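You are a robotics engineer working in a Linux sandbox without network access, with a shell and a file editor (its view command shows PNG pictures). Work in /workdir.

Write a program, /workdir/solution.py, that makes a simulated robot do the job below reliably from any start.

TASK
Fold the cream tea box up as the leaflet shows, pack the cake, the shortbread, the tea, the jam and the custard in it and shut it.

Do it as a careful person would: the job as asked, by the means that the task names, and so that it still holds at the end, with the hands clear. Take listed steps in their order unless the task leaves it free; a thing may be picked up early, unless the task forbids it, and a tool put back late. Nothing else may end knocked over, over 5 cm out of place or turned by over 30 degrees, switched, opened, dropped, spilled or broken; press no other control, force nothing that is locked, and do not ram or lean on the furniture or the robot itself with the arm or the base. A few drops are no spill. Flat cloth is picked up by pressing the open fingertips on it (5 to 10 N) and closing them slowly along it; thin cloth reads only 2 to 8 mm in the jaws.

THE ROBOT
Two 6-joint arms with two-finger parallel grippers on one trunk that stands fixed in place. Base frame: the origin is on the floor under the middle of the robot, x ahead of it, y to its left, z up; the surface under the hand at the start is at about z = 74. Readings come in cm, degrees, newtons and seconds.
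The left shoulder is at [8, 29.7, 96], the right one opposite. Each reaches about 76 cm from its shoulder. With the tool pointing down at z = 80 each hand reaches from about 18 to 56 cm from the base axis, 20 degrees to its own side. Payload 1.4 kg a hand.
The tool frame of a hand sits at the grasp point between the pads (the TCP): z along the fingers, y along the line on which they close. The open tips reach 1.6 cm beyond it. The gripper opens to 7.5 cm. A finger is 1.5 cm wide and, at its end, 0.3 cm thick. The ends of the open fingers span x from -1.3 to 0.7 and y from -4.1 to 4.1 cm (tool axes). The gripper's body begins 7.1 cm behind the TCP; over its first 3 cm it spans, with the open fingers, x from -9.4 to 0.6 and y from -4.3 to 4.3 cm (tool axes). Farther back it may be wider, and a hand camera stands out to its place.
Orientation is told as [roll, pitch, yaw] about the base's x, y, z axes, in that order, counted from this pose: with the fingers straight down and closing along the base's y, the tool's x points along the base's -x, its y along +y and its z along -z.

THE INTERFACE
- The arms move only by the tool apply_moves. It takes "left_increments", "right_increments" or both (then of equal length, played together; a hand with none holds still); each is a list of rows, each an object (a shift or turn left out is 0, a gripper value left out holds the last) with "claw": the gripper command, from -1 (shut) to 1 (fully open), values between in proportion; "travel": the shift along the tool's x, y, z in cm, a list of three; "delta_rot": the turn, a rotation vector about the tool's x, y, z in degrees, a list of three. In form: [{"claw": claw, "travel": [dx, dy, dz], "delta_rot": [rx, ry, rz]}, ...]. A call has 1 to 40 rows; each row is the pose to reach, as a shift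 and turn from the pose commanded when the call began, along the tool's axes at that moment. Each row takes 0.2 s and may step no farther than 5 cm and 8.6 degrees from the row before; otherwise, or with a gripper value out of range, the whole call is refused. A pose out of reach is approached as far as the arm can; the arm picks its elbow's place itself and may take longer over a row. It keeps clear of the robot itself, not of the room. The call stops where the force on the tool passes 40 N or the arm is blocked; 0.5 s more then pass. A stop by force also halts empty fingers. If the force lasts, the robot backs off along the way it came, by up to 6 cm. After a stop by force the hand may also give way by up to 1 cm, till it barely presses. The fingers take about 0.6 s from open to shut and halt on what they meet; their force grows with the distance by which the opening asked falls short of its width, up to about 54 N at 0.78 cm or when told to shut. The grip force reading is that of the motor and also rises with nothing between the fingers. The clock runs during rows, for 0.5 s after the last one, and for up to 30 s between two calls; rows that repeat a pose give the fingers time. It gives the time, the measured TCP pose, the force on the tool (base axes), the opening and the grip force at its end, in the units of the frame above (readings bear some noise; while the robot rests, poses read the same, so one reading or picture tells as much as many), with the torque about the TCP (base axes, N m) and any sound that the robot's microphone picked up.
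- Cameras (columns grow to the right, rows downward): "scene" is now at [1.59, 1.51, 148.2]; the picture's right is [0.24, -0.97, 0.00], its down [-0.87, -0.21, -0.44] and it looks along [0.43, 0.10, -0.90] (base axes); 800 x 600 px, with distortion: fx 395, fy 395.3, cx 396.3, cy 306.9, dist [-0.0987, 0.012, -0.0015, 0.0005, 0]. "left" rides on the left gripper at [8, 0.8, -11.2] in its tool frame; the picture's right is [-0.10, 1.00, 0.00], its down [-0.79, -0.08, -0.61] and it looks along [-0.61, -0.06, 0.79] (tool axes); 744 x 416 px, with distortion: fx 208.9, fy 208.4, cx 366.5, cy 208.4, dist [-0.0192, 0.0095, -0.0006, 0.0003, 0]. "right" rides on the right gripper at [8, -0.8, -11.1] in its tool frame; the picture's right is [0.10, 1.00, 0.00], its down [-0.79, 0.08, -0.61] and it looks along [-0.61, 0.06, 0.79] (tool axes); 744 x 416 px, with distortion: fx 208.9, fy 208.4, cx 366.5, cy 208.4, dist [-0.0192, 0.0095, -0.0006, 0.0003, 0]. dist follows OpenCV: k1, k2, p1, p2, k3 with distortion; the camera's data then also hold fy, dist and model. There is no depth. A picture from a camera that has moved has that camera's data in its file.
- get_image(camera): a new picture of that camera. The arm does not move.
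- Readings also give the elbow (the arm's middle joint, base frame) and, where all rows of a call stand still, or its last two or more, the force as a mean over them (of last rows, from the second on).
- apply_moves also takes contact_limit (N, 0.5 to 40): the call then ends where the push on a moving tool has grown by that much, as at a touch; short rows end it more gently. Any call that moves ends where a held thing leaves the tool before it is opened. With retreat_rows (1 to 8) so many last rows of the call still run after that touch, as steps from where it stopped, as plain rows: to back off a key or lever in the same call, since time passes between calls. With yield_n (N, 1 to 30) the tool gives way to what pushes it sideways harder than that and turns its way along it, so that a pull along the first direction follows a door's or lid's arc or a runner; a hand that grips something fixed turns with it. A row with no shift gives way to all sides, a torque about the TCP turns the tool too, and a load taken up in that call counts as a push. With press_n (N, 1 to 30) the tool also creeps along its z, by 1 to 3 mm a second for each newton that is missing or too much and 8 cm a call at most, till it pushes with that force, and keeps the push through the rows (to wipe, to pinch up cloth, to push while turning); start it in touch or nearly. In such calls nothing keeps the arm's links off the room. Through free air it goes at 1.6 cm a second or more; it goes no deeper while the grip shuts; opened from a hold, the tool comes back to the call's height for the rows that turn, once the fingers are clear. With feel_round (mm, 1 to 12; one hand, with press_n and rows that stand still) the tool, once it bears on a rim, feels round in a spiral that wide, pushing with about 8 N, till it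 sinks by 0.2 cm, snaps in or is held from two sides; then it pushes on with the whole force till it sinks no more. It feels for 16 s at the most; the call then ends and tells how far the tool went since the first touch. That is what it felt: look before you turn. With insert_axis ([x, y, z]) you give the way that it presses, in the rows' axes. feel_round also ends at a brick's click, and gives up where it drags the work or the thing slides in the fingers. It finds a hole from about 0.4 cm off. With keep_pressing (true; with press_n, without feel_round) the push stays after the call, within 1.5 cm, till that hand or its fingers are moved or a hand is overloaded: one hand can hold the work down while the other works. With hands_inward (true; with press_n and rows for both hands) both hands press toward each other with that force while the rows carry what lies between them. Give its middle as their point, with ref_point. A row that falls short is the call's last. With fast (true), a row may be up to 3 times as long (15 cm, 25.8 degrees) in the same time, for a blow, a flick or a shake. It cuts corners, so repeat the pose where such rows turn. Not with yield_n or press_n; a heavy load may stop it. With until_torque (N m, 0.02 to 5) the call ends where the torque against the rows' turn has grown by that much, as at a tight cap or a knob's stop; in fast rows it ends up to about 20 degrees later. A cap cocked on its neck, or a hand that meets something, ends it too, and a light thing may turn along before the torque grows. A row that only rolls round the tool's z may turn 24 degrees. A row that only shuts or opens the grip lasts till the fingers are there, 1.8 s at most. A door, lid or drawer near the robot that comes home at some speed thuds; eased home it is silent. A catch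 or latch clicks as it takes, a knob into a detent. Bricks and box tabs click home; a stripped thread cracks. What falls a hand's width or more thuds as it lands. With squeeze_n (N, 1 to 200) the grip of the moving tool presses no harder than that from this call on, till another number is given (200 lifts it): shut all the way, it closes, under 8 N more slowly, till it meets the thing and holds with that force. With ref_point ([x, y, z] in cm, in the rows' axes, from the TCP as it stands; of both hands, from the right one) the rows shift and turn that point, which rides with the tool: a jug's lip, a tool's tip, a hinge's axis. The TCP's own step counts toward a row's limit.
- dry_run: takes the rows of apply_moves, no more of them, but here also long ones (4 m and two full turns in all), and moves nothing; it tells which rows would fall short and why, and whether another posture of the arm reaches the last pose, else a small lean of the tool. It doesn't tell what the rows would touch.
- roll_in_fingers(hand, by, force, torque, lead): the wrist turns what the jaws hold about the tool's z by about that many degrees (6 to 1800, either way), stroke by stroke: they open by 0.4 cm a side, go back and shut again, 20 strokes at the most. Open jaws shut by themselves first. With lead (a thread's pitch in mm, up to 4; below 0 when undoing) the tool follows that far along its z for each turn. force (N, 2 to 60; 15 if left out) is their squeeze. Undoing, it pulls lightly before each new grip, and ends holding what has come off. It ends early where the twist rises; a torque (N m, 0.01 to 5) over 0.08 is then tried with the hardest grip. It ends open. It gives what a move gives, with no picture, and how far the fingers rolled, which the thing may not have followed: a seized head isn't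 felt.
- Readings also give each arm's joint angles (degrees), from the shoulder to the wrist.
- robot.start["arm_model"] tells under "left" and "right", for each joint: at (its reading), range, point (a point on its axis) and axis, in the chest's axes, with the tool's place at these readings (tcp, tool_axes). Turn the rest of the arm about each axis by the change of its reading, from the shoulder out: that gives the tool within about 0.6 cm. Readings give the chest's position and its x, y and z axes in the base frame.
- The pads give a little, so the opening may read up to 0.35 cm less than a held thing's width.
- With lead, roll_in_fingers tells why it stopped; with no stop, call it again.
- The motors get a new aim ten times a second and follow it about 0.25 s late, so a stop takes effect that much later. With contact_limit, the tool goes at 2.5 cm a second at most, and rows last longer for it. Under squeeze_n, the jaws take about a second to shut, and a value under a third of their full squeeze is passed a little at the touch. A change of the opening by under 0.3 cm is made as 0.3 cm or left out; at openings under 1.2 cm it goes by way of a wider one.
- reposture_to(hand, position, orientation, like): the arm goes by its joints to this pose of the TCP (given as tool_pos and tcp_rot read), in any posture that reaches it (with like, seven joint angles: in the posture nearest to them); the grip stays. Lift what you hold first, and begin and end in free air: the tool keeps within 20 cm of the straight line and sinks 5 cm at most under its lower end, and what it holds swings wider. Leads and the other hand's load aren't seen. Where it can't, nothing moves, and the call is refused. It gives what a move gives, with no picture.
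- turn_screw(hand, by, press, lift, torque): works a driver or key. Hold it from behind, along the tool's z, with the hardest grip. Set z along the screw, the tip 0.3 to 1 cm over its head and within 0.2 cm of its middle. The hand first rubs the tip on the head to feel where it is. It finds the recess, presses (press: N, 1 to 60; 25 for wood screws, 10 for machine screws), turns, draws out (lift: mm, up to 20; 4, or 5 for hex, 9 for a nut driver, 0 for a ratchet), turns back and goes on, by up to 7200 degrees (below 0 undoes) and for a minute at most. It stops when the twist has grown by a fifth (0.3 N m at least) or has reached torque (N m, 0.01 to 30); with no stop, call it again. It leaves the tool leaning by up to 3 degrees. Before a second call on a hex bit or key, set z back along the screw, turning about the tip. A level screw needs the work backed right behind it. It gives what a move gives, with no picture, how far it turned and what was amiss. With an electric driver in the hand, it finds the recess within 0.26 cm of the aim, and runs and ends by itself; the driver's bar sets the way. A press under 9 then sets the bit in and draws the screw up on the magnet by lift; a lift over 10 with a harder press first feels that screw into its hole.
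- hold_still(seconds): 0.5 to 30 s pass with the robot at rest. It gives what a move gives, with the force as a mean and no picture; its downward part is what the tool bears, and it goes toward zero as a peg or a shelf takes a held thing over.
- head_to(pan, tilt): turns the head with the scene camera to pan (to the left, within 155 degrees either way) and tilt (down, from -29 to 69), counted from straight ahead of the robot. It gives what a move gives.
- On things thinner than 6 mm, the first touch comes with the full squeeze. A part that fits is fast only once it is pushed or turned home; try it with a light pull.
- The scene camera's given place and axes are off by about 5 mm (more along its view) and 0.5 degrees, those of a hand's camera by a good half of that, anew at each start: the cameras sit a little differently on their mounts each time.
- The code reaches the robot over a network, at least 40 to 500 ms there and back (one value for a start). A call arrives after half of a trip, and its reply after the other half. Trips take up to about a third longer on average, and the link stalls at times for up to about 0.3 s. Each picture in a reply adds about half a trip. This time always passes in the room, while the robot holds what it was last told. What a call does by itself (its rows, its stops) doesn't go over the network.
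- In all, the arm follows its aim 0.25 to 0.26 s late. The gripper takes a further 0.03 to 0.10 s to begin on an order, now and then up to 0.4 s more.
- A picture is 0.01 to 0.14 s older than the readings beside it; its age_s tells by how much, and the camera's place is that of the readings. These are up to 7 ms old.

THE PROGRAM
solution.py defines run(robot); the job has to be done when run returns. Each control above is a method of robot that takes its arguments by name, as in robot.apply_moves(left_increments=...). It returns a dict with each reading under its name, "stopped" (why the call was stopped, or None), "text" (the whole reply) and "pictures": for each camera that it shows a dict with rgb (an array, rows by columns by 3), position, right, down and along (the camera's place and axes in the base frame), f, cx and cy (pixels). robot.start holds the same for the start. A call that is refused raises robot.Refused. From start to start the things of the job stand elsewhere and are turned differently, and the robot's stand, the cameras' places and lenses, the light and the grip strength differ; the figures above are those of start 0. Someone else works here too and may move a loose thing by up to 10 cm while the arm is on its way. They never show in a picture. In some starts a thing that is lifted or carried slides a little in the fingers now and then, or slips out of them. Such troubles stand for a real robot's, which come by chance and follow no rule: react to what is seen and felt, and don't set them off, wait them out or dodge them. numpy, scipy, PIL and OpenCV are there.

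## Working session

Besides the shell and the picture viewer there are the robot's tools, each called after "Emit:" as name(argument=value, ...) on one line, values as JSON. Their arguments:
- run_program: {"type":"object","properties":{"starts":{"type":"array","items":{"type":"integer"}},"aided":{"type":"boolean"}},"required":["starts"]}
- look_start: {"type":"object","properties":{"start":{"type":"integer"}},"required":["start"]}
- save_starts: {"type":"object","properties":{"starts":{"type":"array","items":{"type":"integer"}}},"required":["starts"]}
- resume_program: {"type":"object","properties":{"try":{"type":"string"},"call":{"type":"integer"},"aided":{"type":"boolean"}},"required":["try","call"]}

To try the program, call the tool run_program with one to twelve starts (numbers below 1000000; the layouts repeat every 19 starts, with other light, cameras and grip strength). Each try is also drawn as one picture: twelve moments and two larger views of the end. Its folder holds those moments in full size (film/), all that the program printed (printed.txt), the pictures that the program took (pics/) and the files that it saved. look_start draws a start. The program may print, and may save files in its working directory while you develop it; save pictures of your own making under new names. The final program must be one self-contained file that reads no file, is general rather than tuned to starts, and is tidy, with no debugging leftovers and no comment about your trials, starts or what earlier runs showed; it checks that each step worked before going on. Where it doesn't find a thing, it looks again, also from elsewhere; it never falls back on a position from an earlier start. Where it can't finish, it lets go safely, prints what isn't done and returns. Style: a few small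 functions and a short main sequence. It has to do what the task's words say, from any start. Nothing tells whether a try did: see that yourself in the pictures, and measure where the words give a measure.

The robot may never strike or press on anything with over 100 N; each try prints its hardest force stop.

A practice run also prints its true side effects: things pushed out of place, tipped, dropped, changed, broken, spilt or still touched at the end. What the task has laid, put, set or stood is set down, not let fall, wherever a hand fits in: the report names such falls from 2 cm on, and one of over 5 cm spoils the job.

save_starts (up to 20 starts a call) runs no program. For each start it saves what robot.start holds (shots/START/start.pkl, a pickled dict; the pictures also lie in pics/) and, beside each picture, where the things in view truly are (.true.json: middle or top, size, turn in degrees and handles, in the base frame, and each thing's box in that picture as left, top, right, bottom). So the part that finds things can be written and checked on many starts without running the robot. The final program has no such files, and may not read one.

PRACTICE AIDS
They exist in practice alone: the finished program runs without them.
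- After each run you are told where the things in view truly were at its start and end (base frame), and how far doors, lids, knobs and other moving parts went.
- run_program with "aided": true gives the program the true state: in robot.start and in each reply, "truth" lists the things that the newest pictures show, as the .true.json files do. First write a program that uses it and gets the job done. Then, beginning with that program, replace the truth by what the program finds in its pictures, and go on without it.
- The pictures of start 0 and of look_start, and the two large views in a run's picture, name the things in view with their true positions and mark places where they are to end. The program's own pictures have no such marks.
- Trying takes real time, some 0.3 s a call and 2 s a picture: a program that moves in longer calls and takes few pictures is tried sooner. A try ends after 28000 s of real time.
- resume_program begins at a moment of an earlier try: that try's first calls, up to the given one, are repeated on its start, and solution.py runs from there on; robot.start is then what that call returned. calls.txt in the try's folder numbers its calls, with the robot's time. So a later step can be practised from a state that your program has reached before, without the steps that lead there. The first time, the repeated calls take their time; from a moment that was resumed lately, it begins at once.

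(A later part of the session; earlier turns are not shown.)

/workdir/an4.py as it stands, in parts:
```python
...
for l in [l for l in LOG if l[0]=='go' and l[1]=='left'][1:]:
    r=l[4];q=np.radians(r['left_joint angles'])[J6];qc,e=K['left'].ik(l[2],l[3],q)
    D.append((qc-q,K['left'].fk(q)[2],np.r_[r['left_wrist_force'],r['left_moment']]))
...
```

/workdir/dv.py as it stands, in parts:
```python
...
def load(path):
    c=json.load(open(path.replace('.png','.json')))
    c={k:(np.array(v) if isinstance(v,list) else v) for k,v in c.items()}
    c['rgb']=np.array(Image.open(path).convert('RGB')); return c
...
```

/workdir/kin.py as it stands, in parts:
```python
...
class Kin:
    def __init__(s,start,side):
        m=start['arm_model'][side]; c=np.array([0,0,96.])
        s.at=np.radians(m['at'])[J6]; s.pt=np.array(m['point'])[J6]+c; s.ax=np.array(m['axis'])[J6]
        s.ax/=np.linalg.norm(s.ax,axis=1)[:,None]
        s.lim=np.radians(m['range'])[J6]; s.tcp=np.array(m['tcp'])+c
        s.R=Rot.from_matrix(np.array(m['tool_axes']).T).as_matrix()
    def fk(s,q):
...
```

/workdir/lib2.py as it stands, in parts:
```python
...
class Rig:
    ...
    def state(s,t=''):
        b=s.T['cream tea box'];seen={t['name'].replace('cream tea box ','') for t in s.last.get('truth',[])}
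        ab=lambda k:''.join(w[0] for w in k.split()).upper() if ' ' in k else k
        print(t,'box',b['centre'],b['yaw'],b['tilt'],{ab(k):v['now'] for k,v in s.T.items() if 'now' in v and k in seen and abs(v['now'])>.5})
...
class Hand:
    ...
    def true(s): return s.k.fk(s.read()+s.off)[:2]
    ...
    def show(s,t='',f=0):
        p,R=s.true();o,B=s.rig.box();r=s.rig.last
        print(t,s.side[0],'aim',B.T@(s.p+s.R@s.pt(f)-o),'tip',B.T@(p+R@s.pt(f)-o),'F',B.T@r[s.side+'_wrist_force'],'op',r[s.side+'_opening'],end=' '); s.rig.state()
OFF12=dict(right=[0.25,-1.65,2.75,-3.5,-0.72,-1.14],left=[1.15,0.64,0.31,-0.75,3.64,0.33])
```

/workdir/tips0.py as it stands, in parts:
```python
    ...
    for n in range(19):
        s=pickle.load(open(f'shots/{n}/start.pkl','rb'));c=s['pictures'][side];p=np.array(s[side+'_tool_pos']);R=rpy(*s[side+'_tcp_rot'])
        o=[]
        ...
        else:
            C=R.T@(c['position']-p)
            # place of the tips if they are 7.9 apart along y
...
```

```bash
mkdir -p /workdir/src && cd /workdir/src && cat > a_geo.py <<'EOF'
"""Folds the cream tea box, packs it and shuts it.

Lengths are in cm. The box's own frame has its origin on the table under the middle of the
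floor panel, with X toward the box's left side, Y toward its front wall and Z up.
"""
import cv2
import numpy as np
from scipy.spatial.transform import Rotation

TABLE = 74.0
CARD = 0.3
X_AXIS, Y_AXIS, Z_AXIS = np.eye(3)


class GiveUp(Exception):
    """A step can't be done."""


# ---------------------------------------------------------------- geometry

def unit(v):
    v = np.asarray(v, float)
    return v / np.linalg.norm(v, axis=-1, keepdims=True)


def turn(rotvec):
    """The rotation matrix of a rotation vector in radians."""
    angle = np.sqrt(rotvec[0] ** 2 + rotvec[1] ** 2 + rotvec[2] ** 2)
    if angle < 1e-9:
        return np.eye(3)
    x, y, z = np.asarray(rotvec) / angle
    k = np.array([[0, -z, y], [z, 0, -x], [-y, x, 0]])
    return np.eye(3) + np.sin(angle) * k + (1 - np.cos(angle)) * k @ k


def spin(axis, degrees):
    return turn(np.asarray(axis, float) * np.radians(degrees))


def rotvec_of(matrix):
    return Rotation.from_matrix(matrix).as_rotvec()


def frame(z, x):
    """Tool axes with the fingers along z and the camera's side as near to x as can be."""
    z = unit(z)
    x = unit(x - z * np.dot(x, z))
    return np.c_[x, np.cross(z, x), z]


def tool_axes(roll_pitch_yaw):
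    return Rotation.from_euler('xyz', roll_pitch_yaw, degrees=True).as_matrix() @ np.diag([-1., 1, -1])


class Chain:
    """One arm's kinematics."""
    JOINTS = [0, 1, 3, 4, 5, 6]

    def __init__(self, start, side):
        model, chest = start['arm_model'][side], np.round(start['chest position'], 1)
        self.home = np.radians(model['at'])[self.JOINTS]
        self.low, self.high = np.radians(model['range'])[self.JOINTS].T
        self.points = np.array(model['point'])[self.JOINTS] + chest
        self.axes = unit(np.array(model['axis'])[self.JOINTS])
        self.tcp = np.array(model['tcp']) + chest
        self.tool = Rotation.from_matrix(np.array(model['tool_axes']).T).as_matrix()

    def forward(self, q):
        """The TCP, the tool's axes, and a point on and the axis of each joint."""
        rot, shift, points, axes = np.eye(3), np.zeros(3), [], []
        for point, axis, angle in zip(self.points, self.axes, q - self.home):
            points.append(rot @ point + shift)
            axes.append(rot @ axis)
            rot = rot @ turn(axis * angle)
            shift = points[-1] - rot @ point
        return rot @ self.tcp + shift, rot @ self.tool, np.array(points), np.array(axes)

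    def inverse(self, pos, rot, q):
        """The joint angles near q for a pose of the TCP, and by how much they miss it."""
        for _ in range(40):
            tcp, tool, points, axes = self.forward(q)
            error = np.r_[pos - tcp, 20 * rotvec_of(rot @ tool.T)]
            if np.abs(error).max() < 0.005:
                break
            jac = np.c_[np.cross(axes, tcp - points), 20 * axes].T
            step = np.linalg.solve(jac.T @ jac + 0.05 * np.eye(6), jac.T @ error)
            q = np.clip(q + step * min(1, 0.4 / np.abs(step).max()), self.low, self.high)
        return q, np.abs(error).max()


def block(xs, ys, zs):
    return np.array([(x, y, z) for x in xs for y in ys for z in zs], float)


def hand_shape(opening):
    """The corners of the hand's convex parts, in tool axes."""
    parts = []
    for sign in (1, -1):
        blade = np.vstack([block((-0.6, 0.6), (0, 0.3), [1.6]), block((-3.4, 0.6), (0, 1.4), [-1.6]),
                           block((-5.6, 0.6), (0, 2.6), [-3.8]), block((-5.6, 0.6), (0, 3.0), [-5.5])])
        root = np.vstack([block((-9.4, 0.6), (0, 3.6), (-7.1, -5.4)), block([-5.6], (0, 2.6), [-3.8])])
        parts += [(part + [0, opening / 2, 0]) * [1, sign, 1] for part in (blade, root)]
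    return parts + [block((-9.4, 0.6), (-4.3, 4.3), (-10.1, -7.1)), block((-7.6, -1.4), (-3, 3), (-20, -10.1)),
                    block((-1.4, 10), (-2.2, 2.2), (-14.2, -10.6))]


# ---------------------------------------------------------------- the blank

def both_halves(half):
    return half + [(-x, y) for x, y in half[::-1]]


def blank_panels():
    """For each panel: its parent, a point on its crease, the way out from there, its outline."""
    panels = {
        'floor': (None, (0, 0), (0, 0), both_halves([(9.65, -8.15), (9.65, 8.15)])),
        'front': ('floor', (0, 8.15), (0, 1), both_halves([(9.65, 8.15), (9.7, 13.46)])),
        'top': ('front', (0, 13.46), (0, 1), both_halves([(9.4, 13.46), (9.4, 14.13)])),
        'inner': ('top', (0, 14.13), (0, 1), both_halves(
            [(9.35, 14.13), (9.1, 19.1), (6.9, 19.1), (6.8, 19.4), (3.6, 19.4), (3.5, 19.1)])),
        'back': ('floor', (0, -8.15), (0, -1), both_halves([(9.6, -8.15), (9.6, -13.46)])),
        'lid': ('back', (0, -13.46), (0, -1), both_halves([(9.2, -13.46), (9.2, -28.76)])),
        'flap': ('lid', (0, -28.76), (0, -1), both_halves([(8.75, -28.76), (7.55, -33.25)]))}
    side = [(9.65, -7.82), (14.97, -7.82), (14.97, 7.82), (9.65, 7.82)]
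    ear = [(9.95, 7.82), (14.8, 7.82), (14.8, 11.9), (13.75, 13.65), (9.95, 13.65)]
    wing = [(9.2, -14.1), (10.2, -14.4), (11.2, -15.2), (12.4, -16.7), (13.7, -19.1), (13.7, -26.4), (9.2, -28.1)]
    for s, name in ((1, 'left'), (-1, 'right')):
        panels[name + ' side'] = ('floor', (s * 9.65, 0), (s, 0), np.array(side) * [s, 1])
        panels[name + ' front ear'] = (name + ' side', (0, 7.82), (0, 1), np.array(ear) * [s, 1])
        panels[name + ' back ear'] = (name + ' side', (0, -7.82), (0, -1), np.array(ear) * [s, -1])
        panels[name + ' wing'] = ('lid', (s * 9.2, 0), (s, 0), np.array(wing) * [s, 1])
    return panels


class Blank:
    """The card as hinged panels, with the edges and lines that a camera can see on it."""
    PANELS = blank_panels()
    NAMES = list(PANELS)
    SCALE, CORNER = 20, np.array([-18, -36])

    def __init__(self):
        self.labels = np.full((58 * self.SCALE, 36 * self.SCALE), -1, np.int16)
        self.moved_by = np.eye(len(self.NAMES), dtype=bool)
        edges = []
        lines = [(0, (s * 3.7, 7.45), (s * 7.0, 7.45)) for s in (1, -1)]
        for i, (parent, point, out, outline) in enumerate(self.PANELS.values()):
            outline = np.array(outline, float)
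            cv2.fillPoly(self.labels, [np.int32((outline - self.CORNER) * self.SCALE)], i)
            edges += [(i, a, b) for a, b in zip(outline, np.roll(outline, -1, 0))]
            if parent:
                self.moved_by[i] |= self.moved_by[self.NAMES.index(parent)]
                if self.NAMES[i] not in ('top', 'inner'):
                    lines.append((i, *outline[np.abs((outline - point) @ out) < 0.01]))
        samples = [(i, is_line, *point, *unit(np.subtract(b, a)))
                   for is_line, group in enumerate((edges, lines)) for i, a, b in group
                   for point in self.along(np.array(a), np.array(b))]
        samples = np.array(samples)
        self.panel, self.is_line = samples[:, 0].astype(int), samples[:, 1] > 0
        self.point, self.tangent = (np.c_[samples[:, k:k + 2], np.zeros(len(samples))] for k in (2, 4))

    @staticmethod
    def along(a, b):
        count = int(np.linalg.norm(b - a) / 0.7)
        return [a + (b - a) * (k + 0.5) / count for k in range(count)]

    def place(self, pose, angles):
        """Each panel's rotation and shift from the flat drawing, and its crease's point and axis."""
        rots, shifts = [turn(Z_AXIS * pose[2])], [np.array([pose[0], pose[1], TABLE + CARD / 2])]
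        pivots, axes = [shifts[0]], [Z_AXIS]
        for (parent, point, out, _), angle in zip(list(self.PANELS.values())[1:], angles):
            k, point, axis = self.NAMES.index(parent), np.array([*point, 0]), np.array([out[1], -out[0], 0])
            pivots.append(rots[k] @ point + shifts[k])
            axes.append(rots[k] @ axis)
            rots.append(rots[k] @ turn(axis * angle))
            shifts.append(pivots[-1] - rots[-1] @ point)
        return np.array(rots), np.array(shifts), np.array(pivots), np.array(axes)

    def label_at(self, flat):
        cells = np.clip((flat - self.CORNER) * self.SCALE, 0, np.array(self.labels.shape[::-1]) - 1).astype(int)
        return self.labels[cells[..., 1], cells[..., 0]]

    def cast(self, rots, shifts, eye, rays):
        """The first panel on each ray (-1 for none), and how far away it is."""
        starts = np.einsum('pji,pj->pi', rots, eye - shifts)[:, None]
        rays = rays @ rots
        far = -starts[..., 2] / np.where(np.abs(rays[..., 2]) < 1e-6, 1e-6, rays[..., 2])
        labels = self.label_at(starts[..., :2] + rays[..., :2] * far[..., None])
        far[(labels != np.arange(len(rots))[:, None]) | (far < 0)] = np.inf
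        return np.where(np.isfinite(far.min(0)), far.argmin(0), -1), far.min(0)


BLANK = Blank()
EOF
cat > b_see.py <<'EOF'


# ---------------------------------------------------------------- cameras

class Camera:
    """A picture with its camera's lens and place."""

    def __init__(self, picture):
        self.rgb = picture['rgb']
        self.smooth = cv2.GaussianBlur(self.rgb.astype(np.float32), (0, 0), 0.6) + 4
        self.lens = np.array([[picture['f'], 0, picture['cx']], [0, picture['fy'], picture['cy']], [0, 0, 1]])
        self.dist = np.array(picture['dist'], float)
        self.eye = np.array(picture['position'], float)
        self.rot = Rotation.from_matrix(np.c_[picture['right'], picture['down'], picture['along']]).as_matrix()

    def project(self, points):
        """Pixels of points; those far outside the view get -1000."""
        local = (points - self.eye) @ self.rot
        x, y = (local[..., k] / np.maximum(local[..., 2], 0.01) for k in (0, 1))
        (k1, k2, p1, p2, _), r2 = self.dist, x * x + y * y
        gain = 1 + k1 * r2 + k2 * r2 * r2
        uv = np.stack([x * gain + 2 * p1 * x * y + p2 * (r2 + 2 * x * x),
                       y * gain + 2 * p2 * x * y + p1 * (r2 + 2 * y * y)], -1)
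        uv = uv * np.diag(self.lens)[:2] + self.lens[:2, 2]
        return np.where((r2 < 1.5 * (self.lens[0, 2] ** 2 + self.lens[1, 2] ** 2) / self.lens[0, 0] ** 2)[..., None],
                        uv, -1000)

    def rays(self, uv):
        flat = cv2.undistortPoints(np.asarray(uv, float).reshape(-1, 1, 2), self.lens, self.dist)[:, 0]
        return unit(np.c_[flat, np.ones(len(flat))]) @ self.rot.T

    def sample(self, image, uv, outside=0):
        uv = uv.astype(np.float32)
        return cv2.remap(image, uv[..., 0], uv[..., 1], cv2.INTER_LINEAR, borderValue=(outside,) * 3)

    def outline(self, corners):
        """The convex hull in the picture of the part of a convex body that is in view."""
        middle = corners.mean(0)
        points = np.vstack([corners + (other - corners) * k for other in (middle, corners[::-1]) for k in (0, .25, .5)])
        uv = self.project(points)
        uv = uv[uv[:, 0] > -999]
        return cv2.convexHull(np.int32(uv)) if len(uv) > 2 else None


def window_mean(values, low, high):
    """Along axis 1, for each index, the mean of the values from low to high after it."""
    sums = np.cumsum(values, 1)
    index = np.arange(values.shape[1])
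    last = values.shape[1] - 1
    return (sums[:, np.clip(index + high, 0, last)] - sums[:, np.clip(index + low - 1, 0, last)]) / (high - low + 1)


class Edges:
    """The box's edges as one camera should see them, and where they are found in its picture."""
    OUTLINE, FOLD, LINE = range(3)

    def __init__(self, camera, free, placed):
        self.camera, self.free = camera, free
        rots, shifts = placed[:2]
        rot = rots[BLANK.panel]
        points = np.einsum('nij,nj->ni', rot, BLANK.point) + shifts[BLANK.panel]
        tangent, normal = np.einsum('nij,nj->ni', rot, BLANK.tangent), rot[:, :, 2]
        sight, distance = unit(points - camera.eye), np.linalg.norm(points - camera.eye, axis=1)
        across = unit(np.cross(sight, tangent))
        aside = across * (3 * distance / camera.lens[0, 0] + 0.1)[:, None]
        (left, left_far), (right, right_far), (_, far) = (
            BLANK.cast(rots, shifts, camera.eye, unit(points + k * aside - camera.eye)) for k in (-1, 1, 0))
        flip = (right == BLANK.panel) & (left != BLANK.panel) | (left < 0)
        across[flip] *= -1
        inside, outside = np.where(flip, right, left), np.where(flip, left, right)
        bend = np.abs((rots[inside, :, 2] * rots[outside, :, 2]).sum(1))
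        facing = -(sight * normal).sum(1)
        self.kind = np.where(BLANK.is_line, self.LINE, np.where(outside < 0, self.OUTLINE, self.FOLD))
        good = np.choose(self.kind, [inside >= 0, bend < 0.85, (outside >= 0) & (bend > 0.97) & (facing > 0.3)])
        good &= (far > distance - 0.5) & (np.minimum(left_far, right_far) > distance - 2.5)
        face = np.choose(self.kind, [np.sign((across * normal).sum(1)), np.sign(facing), np.sign(facing)])
        points = points + normal * face[:, None] * CARD / 2
        uv = camera.project(points)
        along = camera.project(points + 0.01 * tangent) - uv
        good &= (camera.sample(free, uv[None])[0] > 0.99) & (np.linalg.norm(along, axis=1) > 0.01)
        self.kind, self.panel, self.points, self.uv = self.kind[good], BLANK.panel[good], points[good], uv[good]
        self.along = along[good] * 100
        self.normal = unit(self.along[:, ::-1] * [1, -1])
        slopes = np.stack([((camera.project(self.points + 0.01 * axis) - self.uv) * self.normal).sum(1) * 100
                           for axis in np.eye(3)], 1)
        sign = np.sign((slopes * across[good]).sum(1))[:, None]
        self.normal, self.slopes = self.normal * sign, slopes * sign
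        self.scale = np.linalg.norm(np.cross(self.slopes, normal[good]), axis=1)

    def scores(self, reach):
        """Offsets across each edge in pixels, and how well the picture shows that edge there."""
        offsets = np.arange(-reach - 7, reach + 7.1, 0.5)
        uv = self.uv[:, None] + offsets[None, :, None] * self.normal[:, None]
        colour = sum(self.camera.sample(self.camera.smooth, uv + k * self.along[:, None], 1)
                     for k in (-0.2, 0, 0.2)) / 3
        free = self.camera.sample(self.free, uv)
        light, tint = colour[..., 2], np.log(colour[..., 0] / colour[..., 2])
        before, after = window_mean(light, -4, -1), window_mean(light, 1, 4)
        step = (before - after) / np.maximum(window_mean(light, -8, 8), 5)
        wood = window_mean(tint, 2, 6) - window_mean(tint, -6, -2)
        outline = step * np.clip(wood / 0.2, 0.15, 1) / 0.25
        valleys = []
        for half in (2, 4):
            core = np.maximum(window_mean(light, -half // 2, half // 2), 5)
            sides = np.stack([window_mean(light, -3 * half, -2 * half), window_mean(light, 2 * half, 3 * half)])
            valleys.append((0.7 * sides.min(0) + 0.3 * sides.max(0)) / core - 1)
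        line = np.where(self.scale[:, None] > 9, valleys[1], valleys[0]) / 0.03
        score = np.choose(self.kind[:, None], [outline, np.abs(step) / 0.08, line])
        score[window_mean(free, -6, 6) < 0.99] = 0
        return offsets[14:-14], score[:, 14:-14]

    def search(self, reach):
        """For each edge its offset in pixels, found within its own reach, and the trust in that."""
        offsets, score = self.scores(int(reach.max()) + 1)
        peak = (score >= np.roll(score, 1, 1)) & (score >= np.roll(score, -1, 1))
        peak &= np.abs(offsets) <= reach[:, None]
        merit = peak * np.minimum(score, 3 + 0.05 * score) * np.exp(-(offsets / reach[:, None]) ** 2)
        rows, best = np.arange(len(score)), np.clip(merit.argmax(1), 1, len(offsets) - 2)
        low, mid, high = (score[rows, best + k] for k in (-1, 0, 1))
        found = offsets[best] + 0.25 * np.clip((high - low) / np.maximum(2 * mid - low - high, 1e-6), -1, 1)
        trust = np.clip(mid - 0.6, 0, 1) * peak[rows, best] * np.choose(self.kind, [1, 0.25, 0.4])
        return found, trust * ((self.kind == self.OUTLINE) | (reach < 12))


# ---------------------------------------------------------------- what is known of the scene

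class Belief:
    """A Kalman filter over the box's place, its creases, the cameras' mounts and the joints' errors."""
    POSE, ANGLES, HEAD = slice(0, 3), slice(3, 17), slice(17, 23)
    MOUNT = {'left': slice(23, 29), 'right': slice(29, 35)}
    OFFSET = {'left': slice(35, 41), 'right': slice(41, 47)}
    PLAY = {'left': slice(47, 53), 'right': slice(53, 59)}
    PLAY_SPREAD = np.radians([0.15, 0.15, 0.2, 0.4, 0.4, 0.4])

    def __init__(self, start):
        self.chains = {side: Chain(start, side) for side in ('left', 'right')}
        self.x = np.zeros(59)
        spread = np.r_[20, 20, 1, [0.003] * 14, 0.5, 0.5, 0.8, [0.009] * 3, [0.3, 0.3, 0.5, .005, .005, .005] * 2,
                       np.radians([1.2, 1.2, 1.5, 2.5, 2.5, 2] * 2), self.PLAY_SPREAD, self.PLAY_SPREAD]
        self.cov = np.diag(spread ** 2)
        self.readings, self.joints = start, {}
        self.note(start)

    def note(self, reply):
        """Takes in new readings. What was known of a joint's play fades as that joint turns."""
        self.readings = reply
        for side in self.chains:
            q = np.radians(reply[side + '_joint angles'])[Chain.JOINTS]
            keep = np.exp(-np.linalg.norm(q - self.joints.get(side, q)) / 0.6)
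            part, self.joints[side] = self.PLAY[side], q
            self.x[part] *= keep
            self.cov[part] *= keep
            self.cov[:, part] *= keep
            self.cov[part, part] += np.diag(self.PLAY_SPREAD ** 2 * (1 - keep ** 2))

    def loosen(self, index, spread):
        index = np.arange(len(self.x))[index]
        self.cov[index, index] += np.square(spread)

    def joint_error(self, side):
        return self.x[self.OFFSET[side]] + self.x[self.PLAY[side]]

    def arm(self, side):
        return self.chains[side].forward(self.joints[side] + self.joint_error(side))

    def placed(self):
        return BLANK.place(self.x[self.POSE], self.x[self.ANGLES])

    def box(self):
        """The box frame's origin and axes."""
        return np.array([self.x[0], self.x[1], TABLE]), turn(Z_AXIS * self.x[2])

    def angle(self, name):
        return np.degrees(self.x[2 + BLANK.NAMES.index(name)])

    def expect(self, name, degrees, spread):
        k = 2 + BLANK.NAMES.index(name)
        self.x[k], self.cov[k], self.cov[:, k] = np.radians(degrees), 0, 0
        self.cov[k, k] = np.radians(spread) ** 2

    def view(self, name, picture):
        """The camera of a picture, put where it is believed to be, with a mask of what the arms leave free."""
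        camera = Camera(picture)
        camera.name, camera.told = name, (camera.eye, camera.rot)
        if name != 'scene':
            tcp, tool = np.array(self.readings[name + '_tool_pos']), tool_axes(self.readings[name + '_tcp_rot'])
            camera.told = tool.T @ (camera.eye - tcp), tool.T @ camera.rot
        self.seat(camera)
        covered = np.zeros(camera.rgb.shape[:2], np.uint8)
        for side in self.chains:
            tcp, tool, joints, _ = self.arm(side)
            parts = [part @ tool.T + tcp for part in hand_shape(self.readings[side + '_opening'])]
            if side == name:
                parts.pop()
            else:
                ball = 4.6 * unit(block(*[(-1, 1)] * 3))
                ball = np.vstack([ball, 4.6 * np.eye(3), -4.6 * np.eye(3)]) * 1.2
                parts += [np.vstack([joints[a] + ball, joints[b] + ball]) for a, b in ((1, 2), (2, 3), (3, 4), (4, 5))]
            for hull in map(camera.outline, parts):
                if hull is not None:
                    cv2.fillConvexPoly(covered, hull, 1)
        camera.free = 1 - cv2.dilate(covered, np.ones((5, 5), np.uint8)).astype(np.float32)
        return camera

    def seat(self, camera):
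        eye, rot = camera.told
        mount = self.x[self.HEAD if camera.name == 'scene' else self.MOUNT[camera.name]]
        camera.eye, camera.rot = eye + rot @ mount[:3], rot @ turn(mount[3:])
        if camera.name != 'scene':
            tcp, tool = self.arm(camera.name)[:2]
            camera.eye, camera.rot = tcp + tool @ camera.eye, tool @ camera.rot

    def camera_jacobian(self, camera, points, slopes):
        """How fixed points' places in the picture (along the slopes) change with the state."""
        jac = np.zeros((len(points), len(self.x)))
        mount = self.HEAD if camera.name == 'scene' else self.MOUNT[camera.name]
        jac[:, mount] = -np.c_[slopes @ camera.rot, np.cross(points - camera.eye, slopes) @ camera.rot]
        if camera.name != 'scene':
            _, _, joints, axes = self.arm(camera.name)
            about = -(np.cross(points[:, None] - joints, slopes[:, None]) * axes).sum(2)
            jac[:, self.OFFSET[camera.name]] = jac[:, self.PLAY[camera.name]] = about
        return jac

    def edge_jacobian(self, edges, placed):
        jac = self.camera_jacobian(edges.camera, edges.points, edges.slopes)
        about = (np.cross(edges.points[:, None] - placed[2], edges.slopes[:, None]) * placed[3]).sum(2)
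        jac[:, :2], jac[:, 2:17] = edges.slopes[:, :2], about * BLANK.moved_by[edges.panel]
        return jac

    def fit(self, cameras):
        """Fits the state to pictures. Returns the share of the box's outline that was found."""
        prior, information, cov = self.x.copy(), np.linalg.inv(self.cov), self.cov
        for shrink in (1, 0.8, 0.5, 0.3, 0.15, 0.07, 0):
            placed, rows = self.placed(), []
            for camera in cameras:
                self.seat(camera)
                edges = Edges(camera, camera.free, placed)
                if len(edges.kind):
                    jac = self.edge_jacobian(edges, placed)
                    reach = 3 + shrink * np.minimum(2.5 * np.sqrt(((jac @ self.cov) * jac).sum(1)), 40)
                    rows.append((jac, reach, *edges.search(reach), edges.kind))
            if not rows:
                return 0
            jac, reach, found, trust, kind = (np.concatenate(part) for part in zip(*rows))
            step = np.zeros(len(prior))
            for width in (2, 1, 0.5, 0.3, 0.2, 0.2):
                weight = trust / (1 + ((found - jac @ step) / (width * reach + 0.3)) ** 2) ** 2 / 1.2 ** 2
                cov = np.linalg.inv(information + jac.T @ (jac * weight[:, None]))
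                step = cov @ (jac.T @ (weight * found) - information @ (self.x - prior))
            self.x += step
        self.cov = (cov + cov.T) / 2
        for camera in cameras:
            self.seat(camera)
        hit = (trust > 0.3) & (np.abs(found - jac @ step) < 1.5)
        return hit[kind == Edges.OUTLINE].mean() if (kind == Edges.OUTLINE).any() else 0

    def fit_fingertips(self, camera):
        """Fits a hand camera's mount to where it sees its own open fingertips against the card."""
        tcp, tool = self.arm(camera.name)[:2]
        for sign in (1, -1):
            self.seat(camera)
            point = tcp + tool @ (FINGERTIP_MARK * [1, sign, 1])
            uv = camera.project(point)
            seen = fingertip_pixel(camera, uv)
            if seen is None:
                continue
            slopes = np.stack([camera.project(point + 0.01 * axis) - uv for axis in np.eye(3)], 1) * 100
            jac = self.camera_jacobian(camera, np.array([point, point]), slopes)
            jac[:, self.OFFSET[camera.name]] = jac[:, self.PLAY[camera.name]] = 0
            gain = self.cov @ jac.T @ np.linalg.inv(jac @ self.cov @ jac.T + 0.6 ** 2 * np.eye(2))
            self.x += gain @ (seen - uv)
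            self.cov = self.cov - gain @ jac @ self.cov


FINGERTIP_MARK = np.array([0.45, 3.93, 1.35])


def fingertip_pixel(camera, near):
    """The middle of the last 20 square pixels of a dark fingertip, if it stands against an even, light ground."""
    u, v = np.round(near).astype(int)
    patch = camera.smooth[v - 18:v + 19, u - 20:u + 21, 1]
    dark, ground = np.percentile(patch, 3), np.median(patch[:20])
    if np.percentile(patch[:6], 5) < max(2 * dark, 0.8 * ground):
        return None
    cover = np.clip(((ground - patch) / (ground - dark) - 0.3) / 0.4, 0, 1)
    blobs = cv2.connectedComponents((cover > 0).astype(np.uint8))[1]
    cover *= blobs == blobs[-1, patch[-1].argmin()]
    area = cover.sum(1)
    cover *= np.clip((20 - np.cumsum(area) + area) / np.maximum(area, 1e-6), 0, 1)[:, None]
    rows, columns = np.mgrid[v - 18:v + 19, u - 20:u + 21]
    return np.array([(cover * columns).sum(), (cover * rows).sum()]) / cover.sum()


def table_map(camera, image, cell, height=TABLE + CARD):
    """A picture redrawn from above: rows run along the base's x from 0, columns along its y from -70."""
    x, y = np.mgrid[0:90:cell, -70:70:cell]
    return camera.sample(image, camera.project(np.stack([x, y, np.full(x.shape, height)], -1)))


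def find_blank(camera):
    """The flat blank's place and turn, and how well it matches (up to 1)."""
    cell = 0.5
    colour, free = table_map(camera, camera.smooth, cell) + 1, table_map(camera, camera.free, cell)
    tint, light = np.log(colour[..., 0] / colour[..., 2]), np.log(colour[..., 2])
    brown = np.percentile(tint[free > 0.5], 88)
    dark = np.median(light[(tint > brown - 0.15) & (free > 0.5)])
    wood, card = tint > brown - 0.3, (tint < brown - 0.4) & (light > dark + 0.6)
    evidence = np.pad((card * 1.0 - wood) * free, 72).astype(np.float32)
    offsets, best = np.stack(np.mgrid[-72:73, -72:73], -1) * cell, (0, None)
    for degrees in range(-180, 180, 3):
        shape = (BLANK.label_at(offsets @ spin(Z_AXIS, degrees)[:2, :2]) >= 0).astype(np.uint8)
        rim, core = (op(shape, np.ones((7, 7), np.uint8)) for op in (cv2.dilate, cv2.erode))
        pattern = (2.0 * shape - rim - 0.8 * core).astype(np.float32)
        match = cv2.matchTemplate(evidence, pattern, cv2.TM_CCORR) / np.abs(pattern).sum()
        row, column = np.unravel_index(match.argmax(), match.shape)
        if match.max() > best[0]:
            best = match.max(), np.array([row * cell, column * cell - 70, np.radians(degrees)])
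    return best[::-1]
EOF
cat > dbg.py <<'EOF'
import pickle,json,time
from PIL import Image
np.set_printoptions(suppress=True,precision=2,linewidth=170)
def overlay(b,cam,zoom=1,crop=None):
    b.seat(cam);e=Edges(cam,cam.free,b.placed());im=(cam.rgb*(0.75+.25*cam.free[...,None])).astype(np.uint8)
    im=cv2.resize(im,None,fx=zoom,fy=zoom,interpolation=cv2.INTER_CUBIC)
    if len(e.kind):
        f,t=e.search(np.full(len(e.kind),3.))
        for uv,k,ff,tt in zip(e.uv,e.kind,f,t):
            c=[(0,255,0),(0,120,255),(255,0,255)][k] if tt>.1 and abs(ff)<1.5 else (255,0,0)
            cv2.circle(im,tuple(np.round((uv+.5)*zoom-.5).astype(int)),1,c,-1)
    return im
EOF
cd .. && cat src/a_geo.py src/b_see.py src/dbg.py > m.py && cat > t1.py <<'EOF'
from m import *
for n in range(19):
    s=pickle.load(open(f'shots/{n}/start.pkl','rb'));b=Belief(s);t=time.time()
    c=b.view('scene',s['pictures']['scene']);pose,m=find_blank(c)
    T=[t for t in json.load(open(f'shots/{n}/pics/000_scene.true.json'))['things'] if t['name']=='cream tea box']
    b.x[:3]=pose;b.cov[:3,:3]=np.diag([1.2,1.2,.04])**2
    t1=time.time();q=b.fit([c]);p1=b.x[:3].copy()
    cams=[b.view(k,s['pictures'][k]) for k in('left','right')]
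    q2=[b.fit([k]) for k in cams]
    tr=np.r_[T[0]['centre'][:2],(T[0]['yaw'])%360-180] if T else np.zeros(3)
    print(n,round(m,2),pose*[1,1,57.3]-tr,p1*[1,1,57.3]-tr,b.x[:3]*[1,1,57.3]-tr,np.round([q,*q2],2),np.round([t1-t,time.time()-t1],1))
    if n==4: Image.fromarray(np.hstack([overlay(b,c),np.vstack([overlay(b,k) for k in cams])[:600]])).save('v/a.png')
EOF
python3 t1.py
```

```text
0 0.27 [ 0.4 -0.1  0. ] [ 0.22  0.16 -0.12] [ 0.29 -0.04  0.33] [0.66 0.91 0.95] [0.3 0.3]
1 0.45 [ 0.9  0.9 -0. ] [0.96 0.66 0.77] [0.63 0.27 0.55] [0.68 0.9  0.95] [0.2 0.3]
2 0.51 [0.2 0.8 2. ] [0.64 0.8  0.68] [0.54 0.34 0.69] [0.98 0.89 0.93] [0.3 0.3]
3 0.59 [-0.4  0.1  2. ] [0.04 0.37 0.46] [-0.21  0.35  0.43] [0.97 0.84 0.94] [0.3 0.3]
4 0.4 [ 0.   0.1 -0. ] [-0.04 -0.57 -0.32] [ 0.23 -0.26  0.06] [0.64 0.77 0.92] [0.3 0.3]
5 0.36 [ 1.1  0.  -0. ] [ 0.61 -0.44 -0.04] [ 0.29 -0.61 -0.61] [0.8  0.76 0.91] [0.3 0.3]
6 0.54 [-0.3  0.4 -1. ] [ 0.36  0.08 -0.01] [0.44 0.05 0.2 ] [1.   0.89 0.97] [0.2 0.3]
7 0.42 [ 0.3 -0.5  1. ] [ 0.85 -0.3   0.21] [ 0.24 -0.21 -0.16] [1.   0.87 0.97] [0.3 0.3]
8 0.42 [0.7 0.5 1. ] [0.86 0.34 0.43] [-0.38  0.11  0.53] [0.7  0.84 0.77] [0.3 0.3]
9 0.44 [-0.3 -0.3 -0. ] [ 0.02 -0.1  -0.26] [0.32 0.12 0.24] [0.99 0.9  0.82] [0.3 0.3]
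10 0.51 [-0.5 -0.4 -1. ] [ 0.03 -0.25 -0.84] [-0.21 -0.29 -0.53] [0.99 0.95 0.95] [0.3 0.3]
11 0.6 [-0.2  0.8  1. ] [0.64 0.26 0.68] [ 0.18 -0.1   0.54] [0.91 0.84 0.94] [0.3 0.3]
12 0.79 [ 0.8 -0.5  0. ] [ 0.23  0.15 -0.08] [0.58 0.37 0.15] [0.91 0.78 0.84] [0.3 0.3]
13 0.32 [-0.5 -0.1 -1. ] [-0.19  0.23 -0.03] [-0.22  0.08  0.09] [0.96 0.8  0.82] [0.3 0.3]
14 0.33 [ 1.  -0.6 -1. ] [ 0.36 -0.5  -0.07] [-0.24 -0.18 -0.07] [0.54 0.87 0.87] [0.3 0.3]
15 0.47 [0.3 0.1 2. ] [0.25 0.05 0.93] [ 0.24 -0.12  0.95] [0.82 0.9  0.94] [0.3 0.3]
16 0.42 [ 0.4  0.4 -0. ] [ 0.27  0.37 -0.53] [-0.59  0.28  0.01] [0.58 0.91 0.96] [0.3 0.3]
17 0.37 [ 0.7 -0.9  1. ] [ 0.44 -1.01 -0.37] [ 0.66 -0.29 -0.08] [0.99 0.86 0.93] [0.3 0.3]
18 0.18 [ 0.2 -0.1  0. ] [ 0.21 -0.03  0.05] [ 0.29  0.14 -0.56] [0.98 0.91 0.93] [0.4 0.3]
```

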